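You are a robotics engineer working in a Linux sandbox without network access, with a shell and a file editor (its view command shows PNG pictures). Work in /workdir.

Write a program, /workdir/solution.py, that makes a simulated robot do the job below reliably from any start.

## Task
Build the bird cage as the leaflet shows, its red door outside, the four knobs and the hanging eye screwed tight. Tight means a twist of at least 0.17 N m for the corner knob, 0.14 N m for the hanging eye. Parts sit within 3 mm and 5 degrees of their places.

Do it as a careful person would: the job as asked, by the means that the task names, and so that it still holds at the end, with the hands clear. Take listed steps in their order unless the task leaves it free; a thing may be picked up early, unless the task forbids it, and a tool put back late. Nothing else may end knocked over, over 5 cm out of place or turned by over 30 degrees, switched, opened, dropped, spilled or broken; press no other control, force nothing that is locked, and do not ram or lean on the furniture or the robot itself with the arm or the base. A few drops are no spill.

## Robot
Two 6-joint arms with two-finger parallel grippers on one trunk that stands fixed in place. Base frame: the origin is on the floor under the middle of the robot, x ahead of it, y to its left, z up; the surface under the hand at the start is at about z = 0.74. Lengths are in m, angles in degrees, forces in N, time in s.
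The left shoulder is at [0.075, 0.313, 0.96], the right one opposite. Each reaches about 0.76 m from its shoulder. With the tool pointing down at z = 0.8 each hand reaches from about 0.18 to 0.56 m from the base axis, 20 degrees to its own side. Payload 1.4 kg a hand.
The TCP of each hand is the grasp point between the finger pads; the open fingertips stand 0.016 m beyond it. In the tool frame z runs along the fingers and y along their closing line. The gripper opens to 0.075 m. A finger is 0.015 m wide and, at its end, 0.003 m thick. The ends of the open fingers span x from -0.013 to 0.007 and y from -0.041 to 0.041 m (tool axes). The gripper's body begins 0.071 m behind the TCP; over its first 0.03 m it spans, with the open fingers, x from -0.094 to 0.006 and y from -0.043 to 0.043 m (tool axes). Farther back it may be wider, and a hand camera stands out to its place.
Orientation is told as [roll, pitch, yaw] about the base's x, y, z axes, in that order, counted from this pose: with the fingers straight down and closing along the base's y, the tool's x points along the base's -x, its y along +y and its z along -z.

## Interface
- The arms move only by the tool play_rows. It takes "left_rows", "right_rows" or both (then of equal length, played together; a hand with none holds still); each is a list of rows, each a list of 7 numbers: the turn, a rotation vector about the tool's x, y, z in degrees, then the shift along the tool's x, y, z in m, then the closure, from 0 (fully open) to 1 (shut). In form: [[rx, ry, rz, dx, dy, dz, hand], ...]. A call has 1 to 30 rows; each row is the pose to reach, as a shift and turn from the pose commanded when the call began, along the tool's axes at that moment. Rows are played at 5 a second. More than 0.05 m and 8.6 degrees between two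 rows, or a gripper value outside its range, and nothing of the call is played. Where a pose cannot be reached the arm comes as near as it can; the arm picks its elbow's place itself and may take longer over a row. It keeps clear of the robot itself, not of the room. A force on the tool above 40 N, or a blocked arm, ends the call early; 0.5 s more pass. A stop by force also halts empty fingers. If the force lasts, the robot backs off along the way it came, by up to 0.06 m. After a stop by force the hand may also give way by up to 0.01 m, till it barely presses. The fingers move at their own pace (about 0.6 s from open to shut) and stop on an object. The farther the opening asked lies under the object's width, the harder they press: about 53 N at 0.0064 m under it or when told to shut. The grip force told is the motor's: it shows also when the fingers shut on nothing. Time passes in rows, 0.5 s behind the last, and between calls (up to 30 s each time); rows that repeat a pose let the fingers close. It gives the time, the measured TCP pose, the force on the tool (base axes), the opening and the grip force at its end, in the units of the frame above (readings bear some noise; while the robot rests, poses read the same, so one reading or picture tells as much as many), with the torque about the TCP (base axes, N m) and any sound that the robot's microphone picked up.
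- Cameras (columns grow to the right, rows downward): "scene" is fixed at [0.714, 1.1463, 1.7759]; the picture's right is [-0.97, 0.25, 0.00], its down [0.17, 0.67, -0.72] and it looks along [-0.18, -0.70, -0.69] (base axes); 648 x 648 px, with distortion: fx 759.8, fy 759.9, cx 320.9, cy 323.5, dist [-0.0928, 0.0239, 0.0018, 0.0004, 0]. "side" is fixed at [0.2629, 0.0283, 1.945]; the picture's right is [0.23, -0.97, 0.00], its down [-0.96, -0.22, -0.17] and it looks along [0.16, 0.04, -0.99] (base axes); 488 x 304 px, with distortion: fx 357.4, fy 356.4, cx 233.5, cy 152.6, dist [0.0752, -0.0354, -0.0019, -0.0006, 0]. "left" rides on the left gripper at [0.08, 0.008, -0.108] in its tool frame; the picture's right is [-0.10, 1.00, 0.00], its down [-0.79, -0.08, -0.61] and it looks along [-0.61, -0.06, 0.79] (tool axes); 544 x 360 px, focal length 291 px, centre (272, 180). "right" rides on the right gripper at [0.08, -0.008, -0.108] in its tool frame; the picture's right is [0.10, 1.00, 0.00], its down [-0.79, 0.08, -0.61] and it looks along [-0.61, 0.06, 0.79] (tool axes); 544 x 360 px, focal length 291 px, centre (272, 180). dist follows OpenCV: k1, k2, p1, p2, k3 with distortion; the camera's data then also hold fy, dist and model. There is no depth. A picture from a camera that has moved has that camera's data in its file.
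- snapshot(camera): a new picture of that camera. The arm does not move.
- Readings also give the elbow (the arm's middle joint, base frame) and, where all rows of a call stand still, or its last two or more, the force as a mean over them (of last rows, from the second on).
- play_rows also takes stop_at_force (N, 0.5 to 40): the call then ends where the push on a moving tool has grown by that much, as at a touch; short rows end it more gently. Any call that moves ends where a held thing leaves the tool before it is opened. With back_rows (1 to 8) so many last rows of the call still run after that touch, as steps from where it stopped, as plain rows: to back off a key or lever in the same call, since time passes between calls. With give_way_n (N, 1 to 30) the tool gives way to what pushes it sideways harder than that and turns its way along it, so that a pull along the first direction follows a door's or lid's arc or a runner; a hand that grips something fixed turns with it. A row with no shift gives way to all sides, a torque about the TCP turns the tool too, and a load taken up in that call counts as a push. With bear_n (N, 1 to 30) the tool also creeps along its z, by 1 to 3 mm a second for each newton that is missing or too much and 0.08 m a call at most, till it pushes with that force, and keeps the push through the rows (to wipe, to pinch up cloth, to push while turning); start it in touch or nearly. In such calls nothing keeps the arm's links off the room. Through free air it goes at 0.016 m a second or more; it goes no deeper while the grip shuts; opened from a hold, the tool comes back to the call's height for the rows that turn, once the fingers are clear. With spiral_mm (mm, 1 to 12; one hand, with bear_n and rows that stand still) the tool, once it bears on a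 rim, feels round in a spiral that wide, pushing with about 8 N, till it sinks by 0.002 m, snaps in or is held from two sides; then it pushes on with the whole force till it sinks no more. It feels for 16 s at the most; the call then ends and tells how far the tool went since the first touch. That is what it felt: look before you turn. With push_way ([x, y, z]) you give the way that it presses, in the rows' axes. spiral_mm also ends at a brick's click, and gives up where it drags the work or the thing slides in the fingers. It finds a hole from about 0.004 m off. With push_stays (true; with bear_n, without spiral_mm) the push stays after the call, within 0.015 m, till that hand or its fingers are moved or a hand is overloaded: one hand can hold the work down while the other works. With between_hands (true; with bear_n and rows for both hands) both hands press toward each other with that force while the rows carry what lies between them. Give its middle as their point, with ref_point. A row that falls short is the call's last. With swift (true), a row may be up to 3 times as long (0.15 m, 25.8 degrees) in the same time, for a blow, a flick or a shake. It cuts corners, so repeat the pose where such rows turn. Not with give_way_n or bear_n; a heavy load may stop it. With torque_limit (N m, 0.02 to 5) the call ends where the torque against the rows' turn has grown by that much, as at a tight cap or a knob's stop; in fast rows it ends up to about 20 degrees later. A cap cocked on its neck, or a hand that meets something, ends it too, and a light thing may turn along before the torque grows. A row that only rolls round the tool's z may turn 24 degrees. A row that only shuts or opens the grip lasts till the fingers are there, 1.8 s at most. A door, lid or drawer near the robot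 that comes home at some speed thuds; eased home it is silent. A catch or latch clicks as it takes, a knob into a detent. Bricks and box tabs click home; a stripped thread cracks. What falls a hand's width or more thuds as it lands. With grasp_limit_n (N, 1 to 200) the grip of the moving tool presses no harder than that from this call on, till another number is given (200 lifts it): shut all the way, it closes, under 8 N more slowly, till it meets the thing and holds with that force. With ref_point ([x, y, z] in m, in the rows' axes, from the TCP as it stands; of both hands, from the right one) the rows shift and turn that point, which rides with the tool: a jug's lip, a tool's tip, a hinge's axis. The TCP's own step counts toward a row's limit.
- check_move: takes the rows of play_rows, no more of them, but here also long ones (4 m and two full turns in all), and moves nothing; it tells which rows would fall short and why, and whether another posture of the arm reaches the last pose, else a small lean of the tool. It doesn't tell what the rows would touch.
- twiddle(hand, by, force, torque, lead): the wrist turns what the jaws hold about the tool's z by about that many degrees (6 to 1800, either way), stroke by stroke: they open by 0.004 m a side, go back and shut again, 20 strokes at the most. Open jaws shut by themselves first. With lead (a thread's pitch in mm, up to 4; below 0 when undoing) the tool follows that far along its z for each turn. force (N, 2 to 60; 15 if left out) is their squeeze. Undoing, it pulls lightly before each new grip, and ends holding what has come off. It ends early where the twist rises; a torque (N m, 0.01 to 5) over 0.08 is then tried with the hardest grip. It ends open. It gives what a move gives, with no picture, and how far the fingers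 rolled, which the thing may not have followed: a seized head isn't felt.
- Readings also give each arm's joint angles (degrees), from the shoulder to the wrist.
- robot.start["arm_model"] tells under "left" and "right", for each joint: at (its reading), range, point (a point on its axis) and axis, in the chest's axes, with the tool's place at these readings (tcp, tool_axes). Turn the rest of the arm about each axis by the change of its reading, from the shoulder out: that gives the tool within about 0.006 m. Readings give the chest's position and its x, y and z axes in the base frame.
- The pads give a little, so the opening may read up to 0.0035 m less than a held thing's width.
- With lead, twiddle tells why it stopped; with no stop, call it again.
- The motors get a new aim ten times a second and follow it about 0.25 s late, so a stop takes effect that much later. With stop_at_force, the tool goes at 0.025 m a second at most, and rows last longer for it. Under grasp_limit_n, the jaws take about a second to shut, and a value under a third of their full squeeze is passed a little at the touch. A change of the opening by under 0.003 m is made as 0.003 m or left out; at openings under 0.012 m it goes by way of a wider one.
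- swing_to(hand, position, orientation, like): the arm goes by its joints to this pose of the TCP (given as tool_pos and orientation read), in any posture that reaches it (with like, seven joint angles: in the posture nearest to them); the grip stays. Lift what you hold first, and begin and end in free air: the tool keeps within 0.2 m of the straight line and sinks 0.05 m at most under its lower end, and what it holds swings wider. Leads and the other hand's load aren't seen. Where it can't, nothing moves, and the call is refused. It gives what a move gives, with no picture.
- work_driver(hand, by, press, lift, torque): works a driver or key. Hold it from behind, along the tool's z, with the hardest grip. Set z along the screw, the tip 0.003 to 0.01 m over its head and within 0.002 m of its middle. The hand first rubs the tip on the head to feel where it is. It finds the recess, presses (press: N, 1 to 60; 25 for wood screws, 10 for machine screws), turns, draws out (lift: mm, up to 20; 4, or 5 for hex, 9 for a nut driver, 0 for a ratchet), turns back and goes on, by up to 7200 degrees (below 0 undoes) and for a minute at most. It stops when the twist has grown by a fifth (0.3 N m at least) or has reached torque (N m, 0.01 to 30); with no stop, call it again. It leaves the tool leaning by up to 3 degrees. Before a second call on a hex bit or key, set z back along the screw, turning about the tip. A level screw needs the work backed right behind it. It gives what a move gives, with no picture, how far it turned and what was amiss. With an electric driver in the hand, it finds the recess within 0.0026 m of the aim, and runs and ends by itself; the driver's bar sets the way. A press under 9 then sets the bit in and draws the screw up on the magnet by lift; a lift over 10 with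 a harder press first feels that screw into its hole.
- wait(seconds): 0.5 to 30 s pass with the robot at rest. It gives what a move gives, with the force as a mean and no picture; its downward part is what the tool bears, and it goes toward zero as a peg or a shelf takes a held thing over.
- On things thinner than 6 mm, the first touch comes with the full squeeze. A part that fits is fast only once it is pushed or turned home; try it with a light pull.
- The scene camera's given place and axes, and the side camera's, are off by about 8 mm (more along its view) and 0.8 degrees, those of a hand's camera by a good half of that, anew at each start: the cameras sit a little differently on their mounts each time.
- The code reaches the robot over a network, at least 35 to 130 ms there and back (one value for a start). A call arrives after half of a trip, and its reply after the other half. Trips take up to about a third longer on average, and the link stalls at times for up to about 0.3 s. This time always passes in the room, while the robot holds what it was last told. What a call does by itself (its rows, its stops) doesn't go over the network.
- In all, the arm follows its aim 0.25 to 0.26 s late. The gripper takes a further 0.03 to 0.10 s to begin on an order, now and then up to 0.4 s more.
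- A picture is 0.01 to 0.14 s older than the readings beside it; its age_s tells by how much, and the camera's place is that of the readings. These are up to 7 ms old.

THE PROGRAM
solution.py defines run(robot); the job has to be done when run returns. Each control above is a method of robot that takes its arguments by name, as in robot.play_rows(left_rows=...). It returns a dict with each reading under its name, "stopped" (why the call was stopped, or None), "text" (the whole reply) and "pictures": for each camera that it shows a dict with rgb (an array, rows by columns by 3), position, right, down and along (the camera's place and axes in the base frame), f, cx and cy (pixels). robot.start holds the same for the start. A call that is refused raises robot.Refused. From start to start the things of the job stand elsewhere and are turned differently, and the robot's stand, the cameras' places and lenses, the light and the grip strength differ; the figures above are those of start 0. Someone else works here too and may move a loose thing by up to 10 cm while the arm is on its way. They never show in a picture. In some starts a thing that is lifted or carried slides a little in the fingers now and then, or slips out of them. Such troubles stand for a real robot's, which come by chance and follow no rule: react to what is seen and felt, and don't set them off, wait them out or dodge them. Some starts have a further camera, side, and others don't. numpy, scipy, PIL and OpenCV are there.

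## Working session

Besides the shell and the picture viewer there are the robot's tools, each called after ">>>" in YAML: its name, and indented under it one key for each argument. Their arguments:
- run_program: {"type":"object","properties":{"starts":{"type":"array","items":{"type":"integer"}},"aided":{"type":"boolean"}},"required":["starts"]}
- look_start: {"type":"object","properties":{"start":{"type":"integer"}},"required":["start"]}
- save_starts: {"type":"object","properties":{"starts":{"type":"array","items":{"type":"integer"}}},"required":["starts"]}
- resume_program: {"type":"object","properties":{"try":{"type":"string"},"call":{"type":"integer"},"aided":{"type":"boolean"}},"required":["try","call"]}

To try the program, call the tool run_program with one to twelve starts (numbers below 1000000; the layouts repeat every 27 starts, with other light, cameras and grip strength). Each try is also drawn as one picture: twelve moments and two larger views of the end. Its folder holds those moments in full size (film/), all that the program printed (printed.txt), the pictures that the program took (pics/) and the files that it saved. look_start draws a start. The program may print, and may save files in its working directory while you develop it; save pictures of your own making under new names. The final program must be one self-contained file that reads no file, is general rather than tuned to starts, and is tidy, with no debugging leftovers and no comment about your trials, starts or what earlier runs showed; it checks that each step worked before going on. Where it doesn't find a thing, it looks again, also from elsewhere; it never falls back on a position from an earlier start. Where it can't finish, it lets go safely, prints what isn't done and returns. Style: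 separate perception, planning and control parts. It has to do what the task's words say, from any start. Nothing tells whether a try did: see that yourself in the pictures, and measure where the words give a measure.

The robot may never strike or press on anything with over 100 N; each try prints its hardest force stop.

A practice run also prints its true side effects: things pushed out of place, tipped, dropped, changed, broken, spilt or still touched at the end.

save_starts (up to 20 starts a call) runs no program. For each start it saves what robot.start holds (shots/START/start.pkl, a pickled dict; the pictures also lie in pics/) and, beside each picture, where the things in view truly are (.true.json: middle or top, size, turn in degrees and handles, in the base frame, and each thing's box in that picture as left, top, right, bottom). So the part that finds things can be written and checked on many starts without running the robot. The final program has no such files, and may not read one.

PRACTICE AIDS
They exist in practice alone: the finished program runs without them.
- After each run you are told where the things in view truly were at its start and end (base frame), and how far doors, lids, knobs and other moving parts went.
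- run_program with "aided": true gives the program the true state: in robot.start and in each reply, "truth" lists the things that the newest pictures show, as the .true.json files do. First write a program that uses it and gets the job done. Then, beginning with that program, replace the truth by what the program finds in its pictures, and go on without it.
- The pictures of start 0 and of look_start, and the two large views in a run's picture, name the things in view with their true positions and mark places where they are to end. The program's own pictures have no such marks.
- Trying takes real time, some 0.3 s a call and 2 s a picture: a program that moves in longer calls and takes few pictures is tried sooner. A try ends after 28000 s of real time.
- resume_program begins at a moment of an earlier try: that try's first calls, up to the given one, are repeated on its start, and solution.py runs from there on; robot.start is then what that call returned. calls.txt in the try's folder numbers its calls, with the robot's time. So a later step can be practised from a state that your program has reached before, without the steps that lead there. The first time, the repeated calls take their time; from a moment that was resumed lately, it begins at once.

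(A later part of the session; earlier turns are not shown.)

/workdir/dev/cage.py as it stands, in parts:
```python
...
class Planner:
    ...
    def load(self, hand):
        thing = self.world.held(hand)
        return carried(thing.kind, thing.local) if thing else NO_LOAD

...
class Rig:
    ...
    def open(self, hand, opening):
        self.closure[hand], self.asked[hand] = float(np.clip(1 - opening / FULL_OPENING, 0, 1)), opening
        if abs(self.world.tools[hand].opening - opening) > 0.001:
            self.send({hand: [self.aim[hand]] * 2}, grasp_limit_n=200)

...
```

>>> run_program:
  starts: [123,150,132,133,112,115,122,113,117,118,121,124]
  aided: true

```text
start 123: the program ran to its end; ended at 4301 s after 1543 calls; force stops 0; side effects: none; picture: runs/044_start123/film.png
truly, at the start (base frame, m): cage base middle [0.523, 0.155, 0.838], turned 13.0 degrees; cage floor insert middle [0.378, -0.158, 0.753], turned 5.0 degrees; short cage panel middle [0.45, 0.43, 0.823], turned -90.0 degrees; short cage panel middle [0.51, 0.43, 0.823], turned -90.0 degrees; doorway cage panel middle [0.565, 0.43, 0.823], turned -90.0 degrees; long cage panel middle [0.63, 0.43, 0.823], turned -90.0 degrees; cage door middle [0.737, 0.459, 0.745], turned 150.0 degrees; corner post middle [0.38, 0.515, 0.828], turned -90.0 degrees; corner post middle [0.38, 0.458, 0.828], turned -90.0 degrees; corner post middle [0.38, 0.401, 0.828], turned -90.0 degrees; corner post middle [0.38, 0.344, 0.828], turned -90.0 degrees; perch middle [0.43, 0.578, 0.787], turned -90.0 degrees; seed cup middle [0.383, -0.278, 0.755], turned -125.0 degrees; perch middle [0.51, 0.578, 0.787], turned -90.0 degrees; seed cup middle [0.361, -0.026, 0.755], turned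 -81.0 degrees; cage roof middle [0.644, -0.183, 0.771], turned 21.0 degrees
truly, at the end (base frame, m): cage base middle [0.391, -0.005, 0.838], turned 68.0 degrees; cage floor insert middle [0.39, -0.006, 0.768], turned 68.0 degrees; short cage panel middle [0.428, 0.087, 0.838], turned 158.0 degrees; short cage panel middle [0.354, -0.098, 0.838], turned 158.0 degrees; doorway cage panel middle [0.321, 0.023, 0.838], turned -112.0 degrees; long cage panel middle [0.456, -0.032, 0.838], turned -112.0 degrees; cage door middle [0.31, 0.027, 0.808], turned -112.0 degrees; corner post middle [0.363, 0.114, 0.835], turned -113.0 degrees; corner post middle [0.288, -0.072, 0.835], turned 161.0 degrees; corner post middle [0.493, 0.062, 0.835], turned 160.0 degrees; corner post middle [0.419, -0.124, 0.835], turned 155.0 degrees; perch middle [0.4, -0.04, 0.798], turned 159.0 degrees; seed cup middle [0.339, -0.05, 0.774], turned -15.0 degrees; perch middle [0.38, 0.028, 0.798], turned 158.0 degrees; seed cup middle [0.442, 0.039, 0.774], turned 87.0 degrees; cage roof middle [0.391, -0.005, 0.946], turned 68.0 degrees
The cage is built; its knobs and its eye are tight.

start 150: the program ran to its end; ended at 3804 s after 1410 calls; force stops 0; side effects: none; picture: runs/044_start150/film.png
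truly, at the start (base frame, m): cage base middle [0.523, 0.156, 0.838], turned 13.0 degrees; cage floor insert middle [0.378, -0.158, 0.753], turned 5.0 degrees; short cage panel middle [0.45, 0.43, 0.823], turned -90.0 degrees; short cage panel middle [0.51, 0.43, 0.823], turned -90.0 degrees; doorway cage panel middle [0.565, 0.43, 0.823], turned -90.0 degrees; long cage panel middle [0.63, 0.43, 0.823], turned -90.0 degrees; cage door middle [0.737, 0.459, 0.745], turned 150.0 degrees; corner post middle [0.38, 0.515, 0.828], turned -90.0 degrees; corner post middle [0.38, 0.458, 0.828], turned -90.0 degrees; corner post middle [0.38, 0.401, 0.828], turned -90.0 degrees; corner post middle [0.38, 0.344, 0.828], turned -90.0 degrees; perch middle [0.43, 0.578, 0.787], turned -90.0 degrees; seed cup middle [0.383, -0.278, 0.755], turned -125.0 degrees; perch middle [0.51, 0.578, 0.787], turned -90.0 degrees; seed cup middle [0.361, -0.025, 0.755], turned -81.0 degrees; cage roof middle [0.644, -0.182, 0.771], turned 21.0 degrees
truly, at the end (base frame, m): cage base middle [0.391, -0.005, 0.838], turned 69.0 degrees; cage floor insert middle [0.391, -0.005, 0.768], turned 69.0 degrees; short cage panel middle [0.428, 0.088, 0.838], turned 159.0 degrees; short cage panel middle [0.355, -0.099, 0.838], turned 159.0 degrees; doorway cage panel middle [0.321, 0.022, 0.838], turned -111.0 degrees; long cage panel middle [0.457, -0.031, 0.838], turned -111.0 degrees; cage door middle [0.311, 0.026, 0.808], turned -111.0 degrees; corner post middle [0.362, 0.114, 0.835], turned -111.0 degrees; corner post middle [0.289, -0.073, 0.835], turned 158.0 degrees; corner post middle [0.493, 0.063, 0.835], turned 159.0 degrees; corner post middle [0.42, -0.123, 0.835], turned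 161.0 degrees; perch middle [0.401, -0.039, 0.798], turned 158.0 degrees; seed cup middle [0.441, 0.04, 0.774], turned -59.0 degrees; perch middle [0.38, 0.029, 0.798], turned 158.0 degrees; seed cup middle [0.341, -0.05, 0.774], turned -19.0 degrees; cage roof middle [0.391, -0.004, 0.946], turned 69.0 degrees
The cage is built; its knobs and its eye are tight.

start 132: the program ran to its end; ended at 3533 s after 1380 calls; force stops 0; side effects: none; picture: runs/044_start132/film.png
truly, at the start (base frame, m): cage base middle [0.565, 0.146, 0.838], turned -24.0 degrees; cage floor insert middle [0.395, -0.135, 0.753], turned -90.0 degrees; short cage panel middle [0.45, 0.38, 0.823], turned -90.0 degrees; short cage panel middle [0.51, 0.38, 0.823], turned -90.0 degrees; doorway cage panel middle [0.565, 0.38, 0.823], turned -90.0 degrees; long cage panel middle [0.63, 0.38, 0.823], turned -90.0 degrees; cage door middle [0.743, 0.381, 0.745], turned -159.0 degrees; corner post middle [0.38, 0.465, 0.828], turned -90.0 degrees; corner post middle [0.38, 0.408, 0.828], turned -90.0 degrees; corner post middle [0.38, 0.351, 0.828], turned -90.0 degrees; corner post middle [0.38, 0.294, 0.828], turned -90.0 degrees; perch middle [0.43, 0.528, 0.787], turned -90.0 degrees; seed cup middle [0.402, -0.274, 0.755], turned 130.0 degrees; perch middle [0.51, 0.528, 0.787], turned -90.0 degrees; seed cup middle [0.525, -0.419, 0.755], turned 98.0 degrees; cage roof middle [0.594, -0.162, 0.771], turned 174.0 degrees
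truly, at the end (base frame, m): cage base middle [0.402, -0.003, 0.838], turned 73.0 degrees; cage floor insert middle [0.402, -0.002, 0.768], turned 73.0 degrees; short cage panel middle [0.432, 0.093, 0.838], turned 163.0 degrees; short cage panel middle [0.373, -0.099, 0.838], turned 163.0 degrees; doorway cage panel middle [0.331, 0.02, 0.838], turned -107.0 degrees; long cage panel middle [0.468, -0.024, 0.838], turned -107.0 degrees; cage door middle [0.32, 0.023, 0.808], turned -107.0 degrees; corner post middle [0.365, 0.113, 0.835], turned -107.0 degrees; corner post middle [0.305, -0.078, 0.835], turned -109.0 degrees; corner post middle [0.499, 0.072, 0.835], turned 158.0 degrees; corner post middle [0.439, -0.12, 0.835], turned 163.0 degrees; perch middle [0.415, -0.036, 0.798], turned 162.0 degrees; seed cup middle [0.355, -0.05, 0.774], turned -110.0 degrees; perch middle [0.389, 0.031, 0.798], turned 162.0 degrees; seed cup middle [0.45, 0.046, 0.774], turned 156.0 degrees; cage roof middle [0.401, -0.003, 0.946], turned -107.0 degrees
The cage is built; its knobs and its eye are tight.

start 133: the program ran to its end; ended at 3332 s after 1258 calls; force stops 0; side effects: none; picture: runs/044_start133/film.png
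truly, at the start (base frame, m): cage base middle [0.513, 0.109, 0.838], turned -93.0 degrees; cage floor insert middle [0.393, -0.143, 0.753], turned -91.0 degrees; short cage panel middle [0.45, 0.38, 0.823], turned -90.0 degrees; short cage panel middle [0.51, 0.38, 0.823], turned -90.0 degrees; doorway cage panel middle [0.565, 0.38, 0.823], turned -90.0 degrees; long cage panel middle [0.63, 0.38, 0.823], turned -90.0 degrees; cage door middle [0.742, 0.382, 0.745], turned -179.0 degrees; corner post middle [0.38, 0.465, 0.828], turned -90.0 degrees; corner post middle [0.38, 0.408, 0.828], turned -90.0 degrees; corner post middle [0.38, 0.351, 0.828], turned -90.0 degrees; corner post middle [0.38, 0.294, 0.828], turned -90.0 degrees; perch middle [0.43, 0.528, 0.787], turned -90.0 degrees; seed cup middle [0.415, -0.387, 0.755], turned -148.0 degrees; perch middle [0.51, 0.528, 0.787], turned -90.0 degrees; seed cup middle [0.588, -0.295, 0.755], turned 14.0 degrees; cage roof middle [0.609, -0.134, 0.771], turned -171.0 degrees
truly, at the end (base frame, m): cage base middle [0.394, -0.001, 0.838], turned -112.0 degrees; cage floor insert middle [0.394, -0.001, 0.768], turned 68.0 degrees; short cage panel middle [0.431, 0.091, 0.838], turned 158.0 degrees; short cage panel middle [0.357, -0.094, 0.838], turned 158.0 degrees; doorway cage panel middle [0.324, 0.027, 0.838], turned -112.0 degrees; long cage panel middle [0.459, -0.028, 0.838], turned -112.0 degrees; cage door middle [0.314, 0.031, 0.808], turned -112.0 degrees; corner post middle [0.367, 0.118, 0.835], turned -112.0 degrees; corner post middle [0.291, -0.068, 0.835], turned -107.0 degrees; corner post middle [0.497, 0.065, 0.835], turned 157.0 degrees; corner post middle [0.422, -0.121, 0.835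], turned 159.0 degrees; perch middle [0.403, -0.035, 0.798], turned 159.0 degrees; seed cup middle [0.343, -0.045, 0.774], turned -38.0 degrees; perch middle [0.384, 0.033, 0.798], turned 158.0 degrees; seed cup middle [0.445, 0.043, 0.774], turned 34.0 degrees; cage roof middle [0.394, 0.0, 0.946], turned -112.0 degrees
The cage is built; its knobs and its eye are tight.

start 112: the program ran to its end; ended at 3381 s after 1298 calls; force stops 0; side effects: none; picture: runs/044_start112/film.png
truly, at the start (base frame, m): cage base middle [0.569, 0.089, 0.838], turned -178.0 degrees; cage floor insert middle [0.31, -0.167, 0.753], turned -90.0 degrees; short cage panel middle [0.4, 0.33, 0.823], turned -90.0 degrees; short cage panel middle [0.46, 0.33, 0.823], turned -90.0 degrees; doorway cage panel middle [0.515, 0.33, 0.823], turned -90.0 degrees; long cage panel middle [0.58, 0.33, 0.823], turned -90.0 degrees; cage door middle [0.704, 0.353, 0.745], turned 49.0 degrees; corner post middle [0.33, 0.415, 0.828], turned -90.0 degrees; corner post middle [0.33, 0.358, 0.828], turned -90.0 degrees; corner post middle [0.33, 0.301, 0.828], turned -90.0 degrees; corner post middle [0.33, 0.244, 0.828], turned -90.0 degrees; perch middle [0.38, 0.478, 0.787], turned -90.0 degrees; seed cup middle [0.308, -0.313, 0.755], turned 147.0 degrees; perch middle [0.46, 0.478, 0.787], turned -90.0 degrees; seed cup middle [0.542, -0.408, 0.755], turned 128.0 degrees; cage roof middle [0.555, -0.183, 0.771], turned 179.0 degrees
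truly, at the end (base frame, m): cage base middle [0.402, -0.007, 0.838], turned -109.0 degrees; cage floor insert middle [0.402, -0.007, 0.768], turned 71.0 degrees; short cage panel middle [0.434, 0.088, 0.838], turned 161.0 degrees; short cage panel middle [0.37, -0.102, 0.838], turned 161.0 degrees; doorway cage panel middle [0.332, 0.018, 0.838], turned -109.0 degrees; long cage panel middle [0.469, -0.03, 0.838], turned -108.0 degrees; cage door middle [0.321, 0.022, 0.808], turned -109.0 degrees; corner post middle [0.368, 0.11, 0.835], turned -109.0 degrees; corner post middle [0.304, -0.08, 0.835], turned -109.0 degrees; corner post middle [0.5, 0.066, 0.835], turned 161.0 degrees; corner post middle [0.437, -0.125, 0.835], turned -109.0 degrees; perch middle [0.414, -0.041, 0.798], turned 162.0 degrees; seed cup middle [0.451, 0.041, 0.774], turned 128.0 degrees; perch middle [0.39, 0.026, 0.798], turned 161.0 degrees; seed cup middle [0.354, -0.054, 0.774], turned -124.0 degrees; cage roof middle [0.402, -0.006, 0.946], turned -108.0 degrees
The cage is built; its knobs and its eye are tight.

start 115: the program ran to its end; ended at 3372 s after 1231 calls; force stops 0; side effects: none; picture: runs/044_start115/film.png
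truly, at the start (base frame, m): cage base middle [0.47, 0.065, 0.838], turned -90.0 degrees; cage floor insert middle [0.381, -0.195, 0.753], turned 110.0 degrees; short cage panel middle [0.4, 0.33, 0.823], turned -90.0 degrees; short cage panel middle [0.46, 0.33, 0.823], turned -90.0 degrees; doorway cage panel middle [0.515, 0.33, 0.823], turned -90.0 degrees; long cage panel middle [0.58, 0.33, 0.823], turned -90.0 degrees; cage door middle [0.68, 0.376, 0.745], turned 36.0 degrees; corner post middle [0.33, 0.415, 0.828], turned -90.0 degrees; corner post middle [0.33, 0.358, 0.828], turned -90.0 degrees; corner post middle [0.33, 0.301, 0.828], turned -90.0 degrees; corner post middle [0.33, 0.244, 0.828], turned -90.0 degrees; perch middle [0.38, 0.478, 0.787], turned -90.0 degrees; seed cup middle [0.355, -0.438, 0.755], turned -119.0 degrees; perch middle [0.46, 0.478, 0.787], turned -90.0 degrees; seed cup middle [0.459, -0.464, 0.755], turned -176.0 degrees; cage roof middle [0.593, -0.214, 0.771], turned 100.0 degrees
truly, at the end (base frame, m): cage base middle [0.397, 0.005, 0.838], turned -110.0 degrees; cage floor insert middle [0.397, 0.005, 0.768], turned -111.0 degrees; short cage panel middle [0.432, 0.098, 0.838], turned 160.0 degrees; short cage panel middle [0.362, -0.09, 0.838], turned 160.0 degrees; doorway cage panel middle [0.326, 0.03, 0.838], turned -110.0 degrees; long cage panel middle [0.463, -0.021, 0.838], turned -110.0 degrees; cage door middle [0.316, 0.034, 0.808], turned -110.0 degrees; corner post middle [0.366, 0.123, 0.835], turned -112.0 degrees; corner post middle [0.296, -0.065, 0.835], turned -112.0 degrees; corner post middle [0.498, 0.074, 0.835], turned 158.0 degrees; corner post middle [0.428, -0.114, 0.835],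 turned -113.0 degrees; perch middle [0.407, -0.029, 0.798], turned 159.0 degrees; seed cup middle [0.347, -0.04, 0.774], turned 38.0 degrees; perch middle [0.386, 0.039, 0.798], turned 160.0 degrees; seed cup middle [0.447, 0.051, 0.774], turned -150.0 degrees; cage roof middle [0.396, 0.005, 0.946], turned 70.0 degrees
The cage is built; its knobs and its eye are tight.

start 122: the program ran to its end; ended at 1483 s after 625 calls; force stops 0; side effects: none; picture: runs/044_start122/film.png
truly, at the start (base frame, m): cage base middle [0.481, 0.085, 0.838], turned -93.0 degrees; cage floor insert middle [0.313, -0.248, 0.753], turned 82.0 degrees; short cage panel middle [0.4, 0.33, 0.823], turned -90.0 degrees; short cage panel middle [0.46, 0.33, 0.823], turned -90.0 degrees; doorway cage panel middle [0.515, 0.33, 0.823], turned -90.0 degrees; long cage panel middle [0.58, 0.33, 0.823], turned -90.0 degrees; cage door middle [0.71, 0.305, 0.745], turned -162.0 degrees; corner post middle [0.33, 0.415, 0.828], turned -90.0 degrees; corner post middle [0.33, 0.358, 0.828], turned -90.0 degrees; corner post middle [0.33, 0.301, 0.828], turned -90.0 degrees; corner post middle [0.33, 0.244, 0.828], turned -90.0 degrees; perch middle [0.38, 0.478, 0.787], turned -90.0 degrees; seed cup middle [0.474, -0.427, 0.755], turned 35.0 degrees; perch middle [0.46, 0.478, 0.787], turned -90.0 degrees; seed cup middle [0.277, -0.427, 0.755], turned 137.0 degrees; cage roof middle [0.551, -0.21, 0.771], turned 121.0 degrees
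truly, at the end (base frame, m): cage base middle [0.394, 0.021, 0.838], turned -108.0 degrees; cage floor insert middle [0.394, 0.021, 0.768], turned 71.0 degrees; short cage panel middle [0.425, 0.115, 0.838], turned 162.0 degrees; short cage panel middle [0.363, -0.075, 0.838], turned 161.0 degrees; doorway cage panel middle [0.322, 0.045, 0.838], turned -109.0 degrees; long cage panel middle [0.46, -0.002, 0.838], turned -108.0 degrees; cage door middle [0.46, 0.585, 0.745], turned -140.0 degrees; corner post middle [0.359, 0.137, 0.835], turned -108.0 degrees; corner post middle [0.295, -0.052, 0.835], turned -103.0 degrees; corner post middle [0.491, 0.093, 0.835], turned 161.0 degrees; corner post middle [0.429, -0.097, 0.835], turned -109.0 degrees; perch middle [0.405, -0.013, 0.798], turned 162.0 degrees; seed cup middle [0.442, 0.068, 0.774], turned 65.0 degrees; perch middle [0.382, 0.054, 0.798], turned 162.0 degrees; seed cup middle [0.345, -0.026, 0.774], turned -19.0 degrees; cage roof middle [0.551, -0.21, 0.771], turned 121.0 degrees

start 113: the program ran to its end; ended at 3535 s after 1420 calls; force stops 0; side effects: none; picture: runs/044_start113/film.png
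truly, at the start (base frame, m): cage base middle [0.491, 0.005, 0.838], turned 159.0 degrees; cage floor insert middle [0.328, -0.25, 0.753], turned -85.0 degrees; short cage panel middle [0.4, 0.28, 0.823], turned -90.0 degrees; short cage panel middle [0.46, 0.28, 0.823], turned -90.0 degrees; doorway cage panel middle [0.515, 0.28, 0.823], turned -90.0 degrees; long cage panel middle [0.58, 0.28, 0.823], turned -90.0 degrees; cage door middle [0.468, 0.509, 0.745], turned -137.0 degrees; corner post middle [0.33, 0.365, 0.828], turned -90.0 degrees; corner post middle [0.33, 0.308, 0.828], turned -90.0 degrees; corner post middle [0.33, 0.251, 0.828], turned -90.0 degrees; corner post middle [0.33, 0.194, 0.828], turned -90.0 degrees; perch middle [0.38, 0.428, 0.787], turned -90.0 degrees; seed cup middle [0.439, -0.231, 0.755], turned 13.0 degrees; perch middle [0.46, 0.428, 0.787], turned -90.0 degrees; seed cup middle [0.472, -0.399, 0.755], turned 9.0 degrees; cage roof middle [0.601, -0.255, 0.771], turned -95.0 degrees
truly, at the end (base frame, m): cage base middle [0.396, -0.003, 0.838], turned 71.0 degrees; cage floor insert middle [0.396, -0.003, 0.768], turned -109.0 degrees; short cage panel middle [0.428, 0.091, 0.838], turned -19.0 degrees; short cage panel middle [0.363, -0.097, 0.838], turned 161.0 degrees; doorway cage panel middle [0.325, 0.022, 0.838], turned -109.0 degrees; long cage panel middle [0.462, -0.026, 0.838], turned -109.0 degrees; cage door middle [0.314, 0.026, 0.808], turned -109.0 degrees; corner post middle [0.362, 0.115, 0.835], turned -109.0 degrees; corner post middle [0.297, -0.074, 0.835], turned -108.0 degrees; corner post middle [0.495, 0.068, 0.835], turned -109.0 degrees; corner post middle [0.429, -0.121, 0.835],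 turned -109.0 degrees; perch middle [0.407, -0.037, 0.798], turned 161.0 degrees; seed cup middle [0.347, -0.049, 0.774], turned 129.0 degrees; perch middle [0.384, 0.031, 0.798], turned -20.0 degrees; seed cup middle [0.445, 0.044, 0.774], turned 29.0 degrees; cage roof middle [0.395, -0.003, 0.946], turned -109.0 degrees
The cage is built; its knobs and its eye are tight.

start 117: the program ran to its end; ended at 5127 s after 1801 calls; force stops 0; side effects: cg door on the floor; picture: runs/044_start117/film.png
truly, at the start (base frame, m): cage base middle [0.539, 0.018, 0.838], turned -88.0 degrees; cage floor insert middle [0.421, -0.212, 0.753], turned -95.0 degrees; short cage panel middle [0.45, 0.28, 0.823], turned -90.0 degrees; short cage panel middle [0.51, 0.28, 0.823], turned -90.0 degrees; doorway cage panel middle [0.565, 0.28, 0.823], turned -90.0 degrees; long cage panel middle [0.63, 0.28, 0.823], turned -90.0 degrees; cage door middle [0.564, 0.442, 0.753], turned 41.0 degrees; corner post middle [0.38, 0.365, 0.828], turned -90.0 degrees; corner post middle [0.38, 0.308, 0.828], turned -90.0 degrees; corner post middle [0.38, 0.251, 0.828], turned -90.0 degrees; corner post middle [0.38, 0.194, 0.828], turned -90.0 degrees; perch middle [0.43, 0.428, 0.787], turned -90.0 degrees; seed cup middle [0.489, -0.498, 0.755], turned 96.0 degrees; perch middle [0.51, 0.428, 0.787], turned -90.0 degrees; seed cup middle [0.363, -0.34, 0.755], turned -101.0 degrees; cage roof middle [0.638, -0.218, 0.771], turned 1.0 degrees
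truly, at the end (base frame, m): cage base middle [0.396, -0.002, 0.838], turned -109.0 degrees; cage floor insert middle [0.395, -0.002, 0.768], turned -109.0 degrees; short cage panel middle [0.428, 0.092, 0.838], turned -19.0 degrees; short cage panel middle [0.363, -0.096, 0.838], turned 161.0 degrees; doorway cage panel middle [0.48, 0.282, 0.796], turned 0.0 degrees; long cage panel middle [0.33, 0.021, 0.838], turned -109.0 degrees; cage door middle [0.179, 0.049, 0.051], turned -144.0 degrees; corner post middle [0.362, 0.116, 0.835], turned -111.0 degrees; corner post middle [0.297, -0.073, 0.835], turned -111.0 degrees; corner post middle [0.495, 0.07, 0.835], turned -105.0 degrees; corner post middle [0.429, -0.12, 0.835], turned -19.0 degrees; perch middle [0.406, -0.036, 0.798], turned 161.0 degrees; seed cup middle [0.444, 0.044, 0.774], turned 154.0 degrees; perch middle [0.383, 0.031, 0.798], turned 161.0 degrees; seed cup middle [0.346, -0.049, 0.774], turned -75.0 degrees; cage roof middle [0.638, -0.218, 0.771], turned 1.0 degrees
Stopped because the door is not to be seen. Not in place or not tight: door, roof, knob 2, knob 4, knob 1, knob 3, eye.

start 118: the program ran to its end; ended at 3618 s after 1322 calls; force stops 0; side effects: none; picture: runs/044_start118/film.png
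truly, at the start (base frame, m): cage base middle [0.657, -0.047, 0.838], turned 81.0 degrees; cage floor insert middle [0.521, -0.306, 0.753], turned -95.0 degrees; short cage panel middle [0.5, 0.23, 0.823], turned -90.0 degrees; short cage panel middle [0.56, 0.23, 0.823], turned -90.0 degrees; doorway cage panel middle [0.615, 0.23, 0.823], turned -90.0 degrees; long cage panel middle [0.68, 0.23, 0.823], turned -90.0 degrees; cage door middle [0.401, 0.381, 0.748], turned -116.0 degrees; corner post middle [0.43, 0.315, 0.828], turned -90.0 degrees; corner post middle [0.43, 0.258, 0.828], turned -90.0 degrees; corner post middle [0.43, 0.201, 0.828], turned -90.0 degrees; corner post middle [0.43, 0.144, 0.828], turned -90.0 degrees; perch middle [0.48, 0.378, 0.787], turned -90.0 degrees; seed cup middle [0.551, -0.455, 0.755], turned 103.0 degrees; perch middle [0.56, 0.378, 0.787], turned -90.0 degrees; seed cup middle [0.391, -0.497, 0.755], turned -59.0 degrees; cage roof middle [0.694, -0.359, 0.771], turned 92.0 degrees
truly, at the end (base frame, m): cage base middle [0.407, -0.032, 0.838], turned 65.0 degrees; cage floor insert middle [0.407, -0.032, 0.768], turned -115.0 degrees; short cage panel middle [0.45, 0.059, 0.838], turned -25.0 degrees; short cage panel middle [0.365, -0.122, 0.838], turned 154.0 degrees; doorway cage panel middle [0.339, 0.001, 0.838], turned -115.0 degrees; long cage panel middle [0.471, -0.062, 0.838], turned -115.0 degrees; cage door middle [0.329, 0.006, 0.808], turned -115.0 degrees; corner post middle [0.386, 0.089, 0.835], turned -115.0 degrees; corner post middle [0.301, -0.093, 0.835], turned -112.0 degrees; corner post middle [0.513, 0.03, 0.835], turned 157.0 degrees; corner post middle [0.429, -0.152, 0.835],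 turned -26.0 degrees; perch middle [0.415, -0.067, 0.798], turned 155.0 degrees; seed cup middle [0.461, 0.009, 0.774], turned 160.0 degrees; perch middle [0.399, 0.002, 0.798], turned 154.0 degrees; seed cup middle [0.354, -0.073, 0.774], turned 49.0 degrees; cage roof middle [0.407, -0.032, 0.946], turned 65.0 degrees
The cage is built; its knobs and its eye are tight.

start 121: the program ran to its end; ended at 1307 s after 256 calls; force stops 0; side effects: cg knob2 is still touched; picture: runs/044_start121/film.png
truly, at the start (base frame, m): cage base middle [0.576, 0.048, 0.838], turned -92.0 degrees; cage floor insert middle [0.443, -0.193, 0.753], turned -81.0 degrees; short cage panel middle [0.5, 0.33, 0.823], turned -90.0 degrees; short cage panel middle [0.56, 0.33, 0.823], turned -90.0 degrees; doorway cage panel middle [0.615, 0.33, 0.823], turned -90.0 degrees; long cage panel middle [0.68, 0.33, 0.823], turned -90.0 degrees; cage door middle [0.525, 0.193, 0.758], turned -163.0 degrees; corner post middle [0.43, 0.415, 0.828], turned -90.0 degrees; corner post middle [0.43, 0.358, 0.828], turned -90.0 degrees; corner post middle [0.43, 0.301, 0.828], turned -90.0 degrees; corner post middle [0.43, 0.244, 0.828], turned -90.0 degrees; perch middle [0.48, 0.478, 0.787], turned -90.0 degrees; seed cup middle [0.556, -0.438, 0.755], turned 147.0 degrees; perch middle [0.56, 0.478, 0.787], turned -90.0 degrees; seed cup middle [0.676, -0.463, 0.755], turned 117.0 degrees; cage roof middle [0.682, -0.205, 0.771], turned -177.0 degrees
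truly, at the end (base frame, m): cage base middle [0.411, 0.002, 0.838], turned -111.0 degrees; cage floor insert middle [0.428, -0.246, 0.753], turned -101.0 degrees; short cage panel middle [0.5, 0.33, 0.823], turned -90.0 degrees; short cage panel middle [0.56, 0.33, 0.823], turned -90.0 degrees; doorway cage panel middle [0.615, 0.33, 0.823], turned -90.0 degrees; long cage panel middle [0.68, 0.33, 0.823], turned -90.0 degrees; cage door middle [0.464, 0.593, 0.745], turned 77.0 degrees; corner post middle [0.43, 0.415, 0.828], turned -90.0 degrees; corner post middle [0.43, 0.358, 0.828], turned -90.0 degrees; corner post middle [0.43, 0.301, 0.828], turned -90.0 degrees; corner post middle [0.43, 0.244, 0.828], turned -90.0 degrees; perch middle [0.48, 0.478, 0.787], turned -90.0 degrees; seed cup middle [0.556, -0.438, 0.755], turned 147.0 degrees; perch middle [0.56, 0.478, 0.787], turned -90.0 degrees; seed cup middle [0.676, -0.463, 0.755], turned 117.0 degrees; cage roof middle [0.682, -0.205, 0.771], turned -177.0 degrees
Stopped because there is no way to set the knob 2 aside. Not in place or not tight: tray, cup 1, cup 2, perch 1, perch 2, post 1, post 2, post 3, post 4, short 1, short 2, long, doorway, door, roof, knob 4, knob 3, knob 1, knob 2, eye.

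start 124: the program ran to its end; ended at 2295 s after 959 calls; force stops 0; side effects: none; picture: runs/044_start124/film.png
truly, at the start (base frame, m): cage base middle [0.649, -0.037, 0.838], turned 110.0 degrees; cage floor insert middle [0.433, -0.284, 0.753], turned -87.0 degrees; short cage panel middle [0.5, 0.23, 0.823], turned -90.0 degrees; short cage panel middle [0.56, 0.23, 0.823], turned -90.0 degrees; doorway cage panel middle [0.615, 0.23, 0.823], turned -90.0 degrees; long cage panel middle [0.68, 0.23, 0.823], turned -90.0 degrees; cage door middle [0.444, 0.404, 0.75], turned -11.0 degrees; corner post middle [0.43, 0.315, 0.828], turned -90.0 degrees; corner post middle [0.43, 0.258, 0.828], turned -90.0 degrees; corner post middle [0.43, 0.201, 0.828], turned -90.0 degrees; corner post middle [0.43, 0.144, 0.828], turned -90.0 degrees; perch middle [0.48, 0.378, 0.787], turned -90.0 degrees; seed cup middle [0.455, -0.435, 0.755], turned -22.0 degrees; perch middle [0.56, 0.378, 0.787], turned -90.0 degrees; seed cup middle [0.632, -0.553, 0.755], turned 34.0 degrees; cage roof middle [0.649, -0.33, 0.771], turned -76.0 degrees
truly, at the end (base frame, m): cage base middle [0.458, -0.046, 0.838], turned 82.0 degrees; cage floor insert middle [0.458, -0.046, 0.768], turned -98.0 degrees; short cage panel middle [0.5, 0.244, 0.823], turned -90.0 degrees; short cage panel middle [0.56, 0.23, 0.823], turned -90.0 degrees; doorway cage panel middle [0.615, 0.23, 0.823], turned -90.0 degrees; long cage panel middle [0.68, 0.23, 0.823], turned -90.0 degrees; cage door middle [0.444, 0.404, 0.75], turned -11.0 degrees; corner post middle [0.43, 0.315, 0.828], turned -90.0 degrees; corner post middle [0.43, 0.258, 0.828], turned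 -90.0 degrees; corner post middle [0.509, 0.147, 0.758], turned -104.0 degrees; corner post middle [0.514, -0.146, 0.843], turned -6.0 degrees; perch middle [0.44, -0.016, 0.798], turned 170.0 degrees; seed cup middle [0.497, 0.008, 0.774], turned 18.0 degrees; perch middle [0.476, -0.077, 0.798], turned 171.0 degrees; seed cup middle [0.419, -0.102, 0.774], turned 22.0 degrees; cage roof middle [0.649, -0.33, 0.771], turned -76.0 degrees
Stopped because there is no way to bring the post 2 to its place. Not in place or not tight: post 2, post 3, post 4, short 1, short 2, long, doorway, door, roof, knob 2, knob 4, knob 3, knob 1, eye.
```

```bash
cd /workdir/runs; for s in 132 133 122 117 123 118; do echo == $s; grep -v "^    see" 044_start$s/log.txt | grep -B1 "CHECKPOINT post\|route post" | grep "left \[\|route post" | sed 's/ERR.*tilt/tilt/' | cut -c1-130; done; grep -v "^    see" 044_start122/log.txt | tail -22 | cut -c1-170
```

```text
== 132
[365] route post 1 2.0 l[0,0,125]p60>seat
[400]   left [0.3 0.3 0.3 | -0.2 0.2 -0.3] tilt e0.3 t0 yaw e-0.3 t3 true [99.8 71.3 95. ]
[400] route post 2 1.6 l[0,0,105]p45>seat
[428]   left [-0.5 1.3 0.1 | -0.3 0.1 -1.0] tilt e0.3 t0 yaw e-1.0 t2 true [-101.6   70.    95. ]
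[428] route post 3 0.7 l[0,0,125]p45>seat
[458]   left [-0.7 -0.0 0.2 | -0.1 0.2 -0.5] tilt e0.2 t0 yaw e-0.5 t1 true [100.4 -69.4  95. ]
[458] route post 4 0.5 l[0,0,105]p45>seat
[486]   left [-0.3 0.6 0.2 | -0.1 -0.0 1.9] tilt e0.1 t0 yaw e1.9 t1 true [-100.1  -70.4   95. ]
== 133
[328] route post 1 2.0 l[0,0,125]p60>seat
[360]   left [-0.1 0.1 0.1 | -0.1 -0.0 0.1] tilt e0.1 t0 yaw e0.1 t3 true [100.3  70.7  95. ]
[360] route post 2 1.5 l[0,0,105]p45>seat
[392]   left [-0.9 0.6 0.1 | -0.3 0.1 -0.0] tilt e0.3 t0 yaw e-0.0 t2 true [-100.    70.9   95. ]
[392] route post 3 0.7 l[0,0,125]p45>seat
[421]   left [-0.5 0.2 0.1 | -0.0 0.2 -0.3] tilt e0.2 t0 yaw e-0.3 t0 true [100.6 -69.6  95. ]
[421] route post 4 0.5 l[0,0,105]p45>seat
[449]   left [-0.3 0.1 0.1 | -0.3 0.0 1.9] tilt e0.3 t0 yaw e1.9 t0 true [-99.8 -69.4  95. ]
== 122
[330] route post 1 1.3 r[0,0,125]p45>seat
[359]   left [1.3 0.4 0.1 | -0.2 -0.6 0.1] tilt e0.7 t0 yaw e0.1 t0 true [100.5  69.4  95. ]
[359] route post 2 1.8 l[0,0,125]p45>seat
[388]   left [-0.2 0.4 0.2 | -0.1 -0.1 -0.6] tilt e0.2 t0 yaw e-0.6 t-1 true [-99.7  70.6  95. ]
[388] route post 3 0.7 l[0,0,125]p45>seat
[417]   left [-0.2 0.3 0.2 | -0.0 0.2 0.3] tilt e0.2 t0 yaw e0.3 t1 true [ 99.7 -70.6  95. ]
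[417] route post 4 0.6 l[0,0,125]p45>seat
[447]   left [0.3 0.1 -0.0 | -0.0 -0.0 -0.1] tilt e0.0 t0 yaw e-0.1 t0 true [-99.5 -69.1  95. ]
== 117
[379] route post 1 1.9 r[0,0,125]p60>seat
[411]   left [-0.0 0.4 0.2 | -0.0 -0.2 1.7] tilt e0.2 t0 yaw e1.7 t1 true [99.9 69.3 95. ]
[411] route post 2 2.0 r[0,0,125]p60>seat
[463]   left [0.0 0.2 0.3 | -0.2 -0.4 0.3] tilt e0.5 t0 yaw e0.3 t-2 true [-100.3   70.2   95. ]
[463] route post 3 0.7 l[0,0,125]p45>seat
[494]   left [0.1 -0.2 0.1 | -0.2 0.1 -0.4] tilt e0.2 t0 yaw e-0.4 t0 true [100.3 -70.2  95. ]
[494] route post 4 0.5 l[0,0,105]p45>seat
[522]   left [-0.8 -0.2 0.2 | -0.0 0.0 -0.4] tilt e0.1 t0 yaw e-0.4 t0 true [-100.5  -70.6   95. ]
== 123
[396] route post 1 1.7 l[0,0,125]p60>seat
[427]   left [-0.5 0.8 0.3 | 0.2 -0.2 0.3] tilt e0.2 t0 yaw e0.3 t3 true [99.6 71.4 95. ]
[427] route post 2 1.4 l[0,0,105]p45>seat
[460]   left [-0.8 0.7 0.3 | 0.0 -0.1 -0.1] tilt e0.1 t0 yaw e-0.1 t2 true [-100.9   69.7   95. ]
[460] route post 3 0.7 l[0,0,125]p45>seat
[490]   left [0.0 0.2 0.2 | 0.0 0.1 -0.0] tilt e0.1 t0 yaw e-0.0 t1 true [100.6 -68.7  95. ]
[490] route post 4 0.5 l[0,0,105]p45>seat
[518]   left [-0.4 -0.3 0.3 | 0.0 0.1 -0.3] tilt e0.1 t0 yaw e-0.3 t0 true [-99.9 -70.4  95. ]
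== 118
[327] route post 1 1.8 r[0,0,105]p60>seat
[363]   left [-0.1 0.4 0.3 | -0.1 -0.2 0.7] tilt e0.2 t0 yaw e0.7 t0 true [99.9 70.4 95. ]
[363] route post 2 2.1 l[0,0,105]p45>seat
[395]   left [-0.7 0.1 0.2 | -0.0 -0.1 0.5] tilt e0.1 t0 yaw e0.5 t-1 true [-100.   70.   95.]
[395] route post 3 0.8 l[0,0,125]p45>seat
[423]   left [-0.0 -0.3 0.2 | 0.1 -0.0 -1.4] tilt e0.1 t0 yaw e-1.4 t-1 true [100.3 -71.   95. ]
[423] route post 4 0.5 l[0,0,105]p45>seat
[458]   left [0.1 0.1 0.2 | -0.1 -0.1 0.2] tilt e0.1 t0 yaw e0.2 t0 true [-99.3 -69.1  95. ]
             [RANK.get(kind, 3) * rank for rank in range(len(seats))])
             ^^^^^^^^^^^^^^^^^^^^^^^^^^^^^^^^^^^^^^^^^^^^^^^^^^^^^^^^^
  File "/workdir/dev/cage.py", line 2997, in fit
    site = self.bring(thing, goals, np.repeat(liking, len(turns_)) if liking else 0.0)
  File "/workdir/dev/cage.py", line 2813, in bring
    self.pick(thing, hold, self.planner.site(thing, thing.pose()).lift)
    ~~~~~~~~~^^^^^^^^^^^^^^^^^^^^^^^^^^^^^^^^^^^^^^^^^^^^^^^^^^^^^^^^^^
  File "/workdir/dev/cage.py", line 2744, in pick
    trim = self.approach(thing, hand, lambda: thing.pose() @ grasp.tool, grasp.opening)
  File "/workdir/dev/cage.py", line 2728, in approach
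    self.go(hand, tool.arm.inverse(backed(planned, STANDOFF)))
    ~~~~~~~^^^^^^^^^^^^^^^^^^^^^^^^^^^^^^^^^^^^^^^^^^^^^^^^^^^
  File "/workdir/dev/cage.py", line 2531, in go
    corners = self.planner.path(hand, goal)
  File "/workdir/dev/cage.py", line 1844, in path
    if free_share(*ends) == 1:
       ~~~~~~~~~~^^^^^^^
  File "/workdir/dev/cage.py", line 1836, in free_share
    q = np.linspace(a, b, int(travel(a, b) / 0.012) + 2)
                          ~~~^^^^^^^^^^^^^^^^^^^^^^
ValueError: cannot convert float NaN to integer
```

```bash
cd /workdir; ls runs/044_start132 runs/044_start132/film | head -40 | tr '\n' ' '; f=$(ls shots/*/*scene*.true.json shots/*/pics/*scene*.true.json 2>/dev/null | head -1); python - <<EOF
import json
d=json.load(open("$f")); d=d['things'] if isinstance(d,dict) else d
print([o for o in d if 'post' in o['name']][0])
EOF
grep -v "^    see" runs/044_start122/log.txt | grep -v "^  \|^Trace" | tail -25 | cut -c1-150
```

```text
runs/044_start132: calls.txt ck film film.png log.txt ov pics printed.txt solution.py trace.txt  runs/044_start132/film: 00_0s.png 01_90s.png 02_234s.png 03_424s.png 04_775s.png 05_1072s.png 06_1321s.png 07_1624s.png 08_2228s.png 09_2744s.png 10_3215s.png 11_3533s.png {'name': 'corner post', 'centre': [0.38, 0.515, 0.828], 'size': [0.02, 0.02, 0.16], 'yaw': -90.0, 'tilt': 0, 'foot_top_z': [0.748, 0.908], 'box': [414, 427, 440, 502]}
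[598]    retry 1 doorway 0.19 0
[598]    retry 1 doorway 0.19 0
[598]     right 0.19 ERR [ 1.6 -0.6  0.3] tilt e0.5 t0 yaw e0.3 t-1 true [ -0.6 -75.9  99. ]
[598]   seen [0.3 -2.1 0.7 | 0.2 0.5 0.3]
[602]   judge [array([0.88, 0.36])]
[602]   left [-0.1 -0.7 -0.2 | 0.2 0.1 0.0] ERR [0.7 0.8 0.5] tilt e0.2 t0 yaw e0.0 t-1 true [ -0.6 -75.9  98. ]
[602] CHECKPOINT doorway 1426s 1394r 187c 348M 234m
[602] route door inf NONE
[602] TROUBLE there is no way to bring the door to its place
[606] scoops 4025
[606] route door 4.0 l[22,0,56]p66>air
[614] at [-0.7 -0.8 -0.4 | 0.3 -0.2 0.2] 0.0
[616]     left 0.53 ERR [-2.9 -1.1 -0.5] tilt e61.1 t61 yaw e37.6 t38 true [-367.1  214.    31. ]
[616] hold [-0.9 0.4 0.5 | -0.6 -0.7 0.4]
[618]     left 0.6 ERR [-3.4 -0.6 -0.4] tilt e68.3 t68 yaw e36.6 t37 true [-355.3  181.1   58. ]
[618] hold [-0.1 0.1 0.2 | -0.1 -0.2 0.0]
[618] CHECKPOINT door 1468s 1425r 195c 348M 238m
[618] route door 14.1 l[22,0,56]p54>table l[0,0,33]p93>air r[0,-14,59]p0>seat
[620]     left 0.67 ERR [-0.8 -3.6 -0.8] tilt e47.3 t47 yaw e-44.5 t-45 true [-566.1 -125.    56. ]
[620] hold [-0.1 0.1 0.1 | -0.1 -0.1 -0.0]
[622] MOVED door [460. 586. 745.] -141.0 69 from estimate 23
[624]    retry 1 door 0.26 0.51
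[625] Traceback (most recent call last):
ValueError: cannot convert float NaN to integer
```

```bash
cd /workdir; ls runs/044_start132/pics | wc -l; ls runs/044_start132/pics | tail -4; du -sh runs | cut -f1; df -h /workdir | tail -1; tail -2 runs/044_start132/trace.txt | cut -c1-600; tail -3 runs/044_start132/calls.txt | cut -c1-200
```

```text
1060
989_left.json
989_left.png
996_left.json
996_left.png
9.8G
/dev/vda        252G   12G   70G  15% /
chest position: [-0.0001, 0.0, 0.96]
chest axes: [[1.0, 0.0, 0.0], [0.0, 1.0, 0.0], [0.0, 0.0, 1.0]]
1378 3528.9 s snapshot
1379 3529.0 s snapshot
1380 3533.1 s play_rows
```

```bash
cd /workdir/runs; grep -v "^    see" 044_start121/log.txt | sed -n '/CHECKPOINT survey/,$p' | grep -v "hold \[\|  left \|  right \|retry" | cut -c1-150 | head -70
```

```text
[53] CHECKPOINT survey 188s 350r 60c 299M 170m
[53] site [0.41 0.  ] ['knob 1', 'knob 3', 'tray']
[53] route knob 1 18 NONE
[53] route knob 1 7.2 r[-9,-1,6]p52>table
[58] TROUBLE the knob 1 is not where it was
[78]    score knob 1 16.4 [415. -66. 752.] 90
[78] found knob 1 [415.3 -65.8 752. ] [412.55 -65.79 752.19] 90
[78] route knob 1 4.2 r[0,0,9]p54>table
[85] at [-0.3 -0.3 -0.5 | -0.2 -0.2 0.1] 0.5
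[94] CHECKPOINT knob 1 327s 556r 94c 337M 215m
[94] route knob 2 18 NONE
[94] route knob 2 inf NONE
[94] route knob 2 inf NONE
[94] TROUBLE there is no way to set the knob 2 aside
[97] route knob 2 18 NONE
[97] route knob 2 inf NONE
[97] route knob 2 inf NONE
[97] TROUBLE there is no way to set the knob 2 aside
[98] route knob 2 18 NONE
[98] route knob 2 inf NONE
[98] route knob 2 inf NONE
[98] TROUBLE there is no way to set the knob 2 aside
[99] route knob 3 3.1 r[0,0,9]p49>table
[105] at [0.8 1.4 1.8 | -0.4 0.2 -0.0] 0.5
[114] CHECKPOINT knob 3 377s 617r 106c 337M 218m
[114] route knob 4 18 NONE
[114] route knob 4 8.0 l[4,-8,9]p18>table
[122] at [0.7 1.1 -1.0 | 0.0 -0.1 0.0] 2.2
[132] CHECKPOINT knob 4 424s 695r 121c 337M 211m
[132] route door 18 NONE
[132] route door 9.9 l[2,-1,21]p9>table
[140] at [-0.2 0.5 0.1 | 0.1 0.1 -0.4] -9.2
[143] TROUBLE the door does not sit in the fingers as planned
[146] route door 5.1 l[2,-1,21]p52>table
[152] MOVED door [464. 593. 745.] 77.0 69 from estimate 20
[154] CHECKPOINT door 485s 770r 133c 337M 216m
[154] route tray 0.6 r[-28,-22,19]p30>table
[161] at [0.0 -0.4 -0.5 | -0.2 -0.0 -0.1] -1.5
[169] CHECKPOINT tray 508s 788r 135c 337M 209m
[169] carriage 1.1694060730600842 0.03075871365777913
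[193] base [-2.9 -1.7 -0.0 | 0.0 0.0 -1.1] ERR [-0.  0. -0.] tilt e0.0 t0 yaw e-0.0 t0 true [ 0.  0. 98.]
[193] CHECKPOINT base 551s 812r 137c 337M 209m
[193] route knob 2 18 NONE
[193] route knob 2 9.5 l[-8,0,3]p54>table
[194] MOVED base [411.   2. 838.] -111.0 0 from estimate 4
[200] at [-0.3 -0.1 -0.6 | 0.1 -0.3 0.2] -1.5
[205] TROUBLE the knob 2 has turned in the fingers
[208] route knob 2 18 NONE
[208] route knob 2 inf NONE
[208] route knob 2 inf NONE
[208] TROUBLE there is no way to set the knob 2 aside
[210] route knob 2 18 NONE
[210] route knob 2 inf NONE
[210] route knob 2 inf NONE
[210] TROUBLE there is no way to set the knob 2 aside
[212] route knob 2 18 NONE
[212] route knob 2 inf NONE
[212] route knob 2 inf NONE
[212] TROUBLE there is no way to set the knob 2 aside
[214] route knob 2 18 NONE
[214] route knob 2 inf NONE
[214] route knob 2 inf NONE
[214] TROUBLE there is no way to set the knob 2 aside
[216] route knob 2 18 NONE
[216] route knob 2 inf NONE
[216] route knob 2 inf NONE
[216] TROUBLE there is no way to set the knob 2 aside
[218] route knob 2 18 NONE
[218] route knob 2 inf NONE
[218] route knob 2 inf NONE
```

```bash
cd /workdir/runs; grep -v "^    see" 044_start117/log.txt | sed -n '/CHECKPOINT short 2/,$p' | grep -v "hold \[\|    left \|    right \|retry\|views\|doubt\|hover\|seen \[\|score" | cut -c1-170 | head -60
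```

```text
[597] CHECKPOINT short 2 1406s 1515r 229c 365M 267m
[597] route doorway 3.2 l[0,0,104]p15>rack
[605] at [-0.9 -0.3 -0.2 | 0.2 -0.0 -0.2] -1.0
[614] CHECKPOINT doorway 1442s 1533r 231c 365M 267m
[614] route long 2.6 l[0,0,104]p60>seat
[621] at [1.8 0.6 -0.3 | -0.1 0.1 -0.1] -1.0
[625] CHECKPOINT over 1464s 1543r 232c 365M 267m
[629] top [-1.2 -3.9 195.7 | -0.9 -0.1 -0.2] [ 0.27  0.16 -0.17 -0.4   0.53 -0.18]
[634] down [1.8 2.1 150.3 | 0.6 -0.4 0.2]
[639] down [2.4 1.7 150.5 | 0.4 -0.6 0.1]
[644] down [2.8 1.5 150.5 | 0.5 -0.4 0.2]
[651] down [2.9 4.1 150.8 | 0.8 -0.4 0.1]
[656] down [-0.1 -0.8 146.9 | -0.2 -0.0 -0.1]
[660] bottom [0.7 -0.7 -0.8 | -0.1 0.1 0.0] [0.4, 0.0, 2.8]
[666]   judge [array([1.21, 0.5 ])]
[666]   left [0.5 0.4 -0.1 | -0.1 0.1 -0.0] ERR [-0.9  1.3  0.6] tilt e0.2 t0 yaw e-0.0 t0 true [ 1.5 69.3 98. ]
[666] CHECKPOINT long 1541s 1602r 238c 365M 267m
[666] route doorway 7.6 l[0,0,104]p90>air r[0,0,144]p60>seat
[669] TROUBLE the doorway is not as it was thought to be
[675] route doorway 1.0 l[0,0,144]p60>seat
[678] TROUBLE the doorway is not as it was thought to be
[681] route doorway 14.6 l[0,0,104]p102>air r[-88,0,77]p99>air l[0,0,144]p60>seat
[685] TROUBLE the doorway is not where it was
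[741] found doorway [337.3  -98.51 839.1 ] [553.94 248.81 755.02] 0
[741] route doorway 9.7 r[88,0,77]p57>air l[0,0,144]p60>seat
[744]    poor False 7 0.32
[746]    poor True 7 0.32
[748]    poor False 7 0.35
[750]    poor True 7 0.36
[750] TROUBLE the doorway is not where it was
[768] found doorway [464.58 -26.39 839.1 ] [338.91 -94.55 839.56] 0
[768] route doorway 16.1 r[27,0,144]p55>air l[0,0,122]p109>air r[0,0,144]p60>seat
[772] TROUBLE the doorway is not where it was
[839] found doorway [456.94 -22.23 839.1 ] [464.64 -26.55 838.48] 0
[839] route doorway 0.7 r[0,0,144]p60>seat
[845] at [0.8 -0.8 -0.1 | 0.1 -0.1 0.2] -1.0
[846] MOVED long [ 463.  -26. 1037.] -109.0 0 from estimate 199
[848] MOVED long [ 326.   19. 1030.] -109.0 0 from estimate 238
[849] CHECKPOINT over 2132s 1876r 304c 365M 254m
[852] top [3.0 -3.2 191.6 | -0.1 -0.9 -0.7] [-0.07 -0.31  0.31 -0.95 -0.12  0.32]
[853] MOVED long [ 328.   19. 1002.] -109.0 1 from estimate 215
[859] MOVED long [329.  20. 985.] -108.0 1 from estimate 202
[859] down [-0.3 0.8 147.8 | 0.1 0.2 0.1]
[862] MOVED long [330.  21. 840.] -108.0 1 from estimate 139
[863] bottom [-2.2 1.0 1.3 | 0.5 0.3 -0.2] [-0.1, -0.5, 3.9]
[865]    poor False 8 0.28
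[867]    poor True 7 0.22
[871]   judge [array([0.59, 0.27])]
[871]   left [-0.1 -0.1 -0.0 | 0.1 -0.3 0.6] ERR [293.5 -62.   42.6] tilt e0.4 t90 yaw e0.6 t20 true [-294.   -12.4   56. ]
[871] CHECKPOINT doorway 2181s 1917r 310c 365M 252m
[871] route door 7.4 l[0,0,33]p83>air r[0,-14,59]p15>seat
[877]    poor False 8 0.24
[879]    poor True 8 0.24
[881] at [-0.4 -1.9 0.8 | 0.4 -0.5 0.0] -0.8
[894] at [0.9 -0.3 -1.0 | 0.1 0.1 -0.0] -1.1
[901] CHECKPOINT over 2252s 1961r 316c 365M 252m
[903] top [1.4 -14.5 79.2 | -0.6 -0.1 0.2] [ 0.05 -0.02  0.05 -0.1   0.12  0.02]
[908] down [-0.3 0.6 44.5 | 0.3 -0.1 -0.0]
[911] bottom [-0.5 0.2 -0.9 | 0.0 -0.0 0.0] [-0.4, -0.1, 0.7]
[915] MOVED door [202.  31.  51.] -130.0 69 from estimate 764
```

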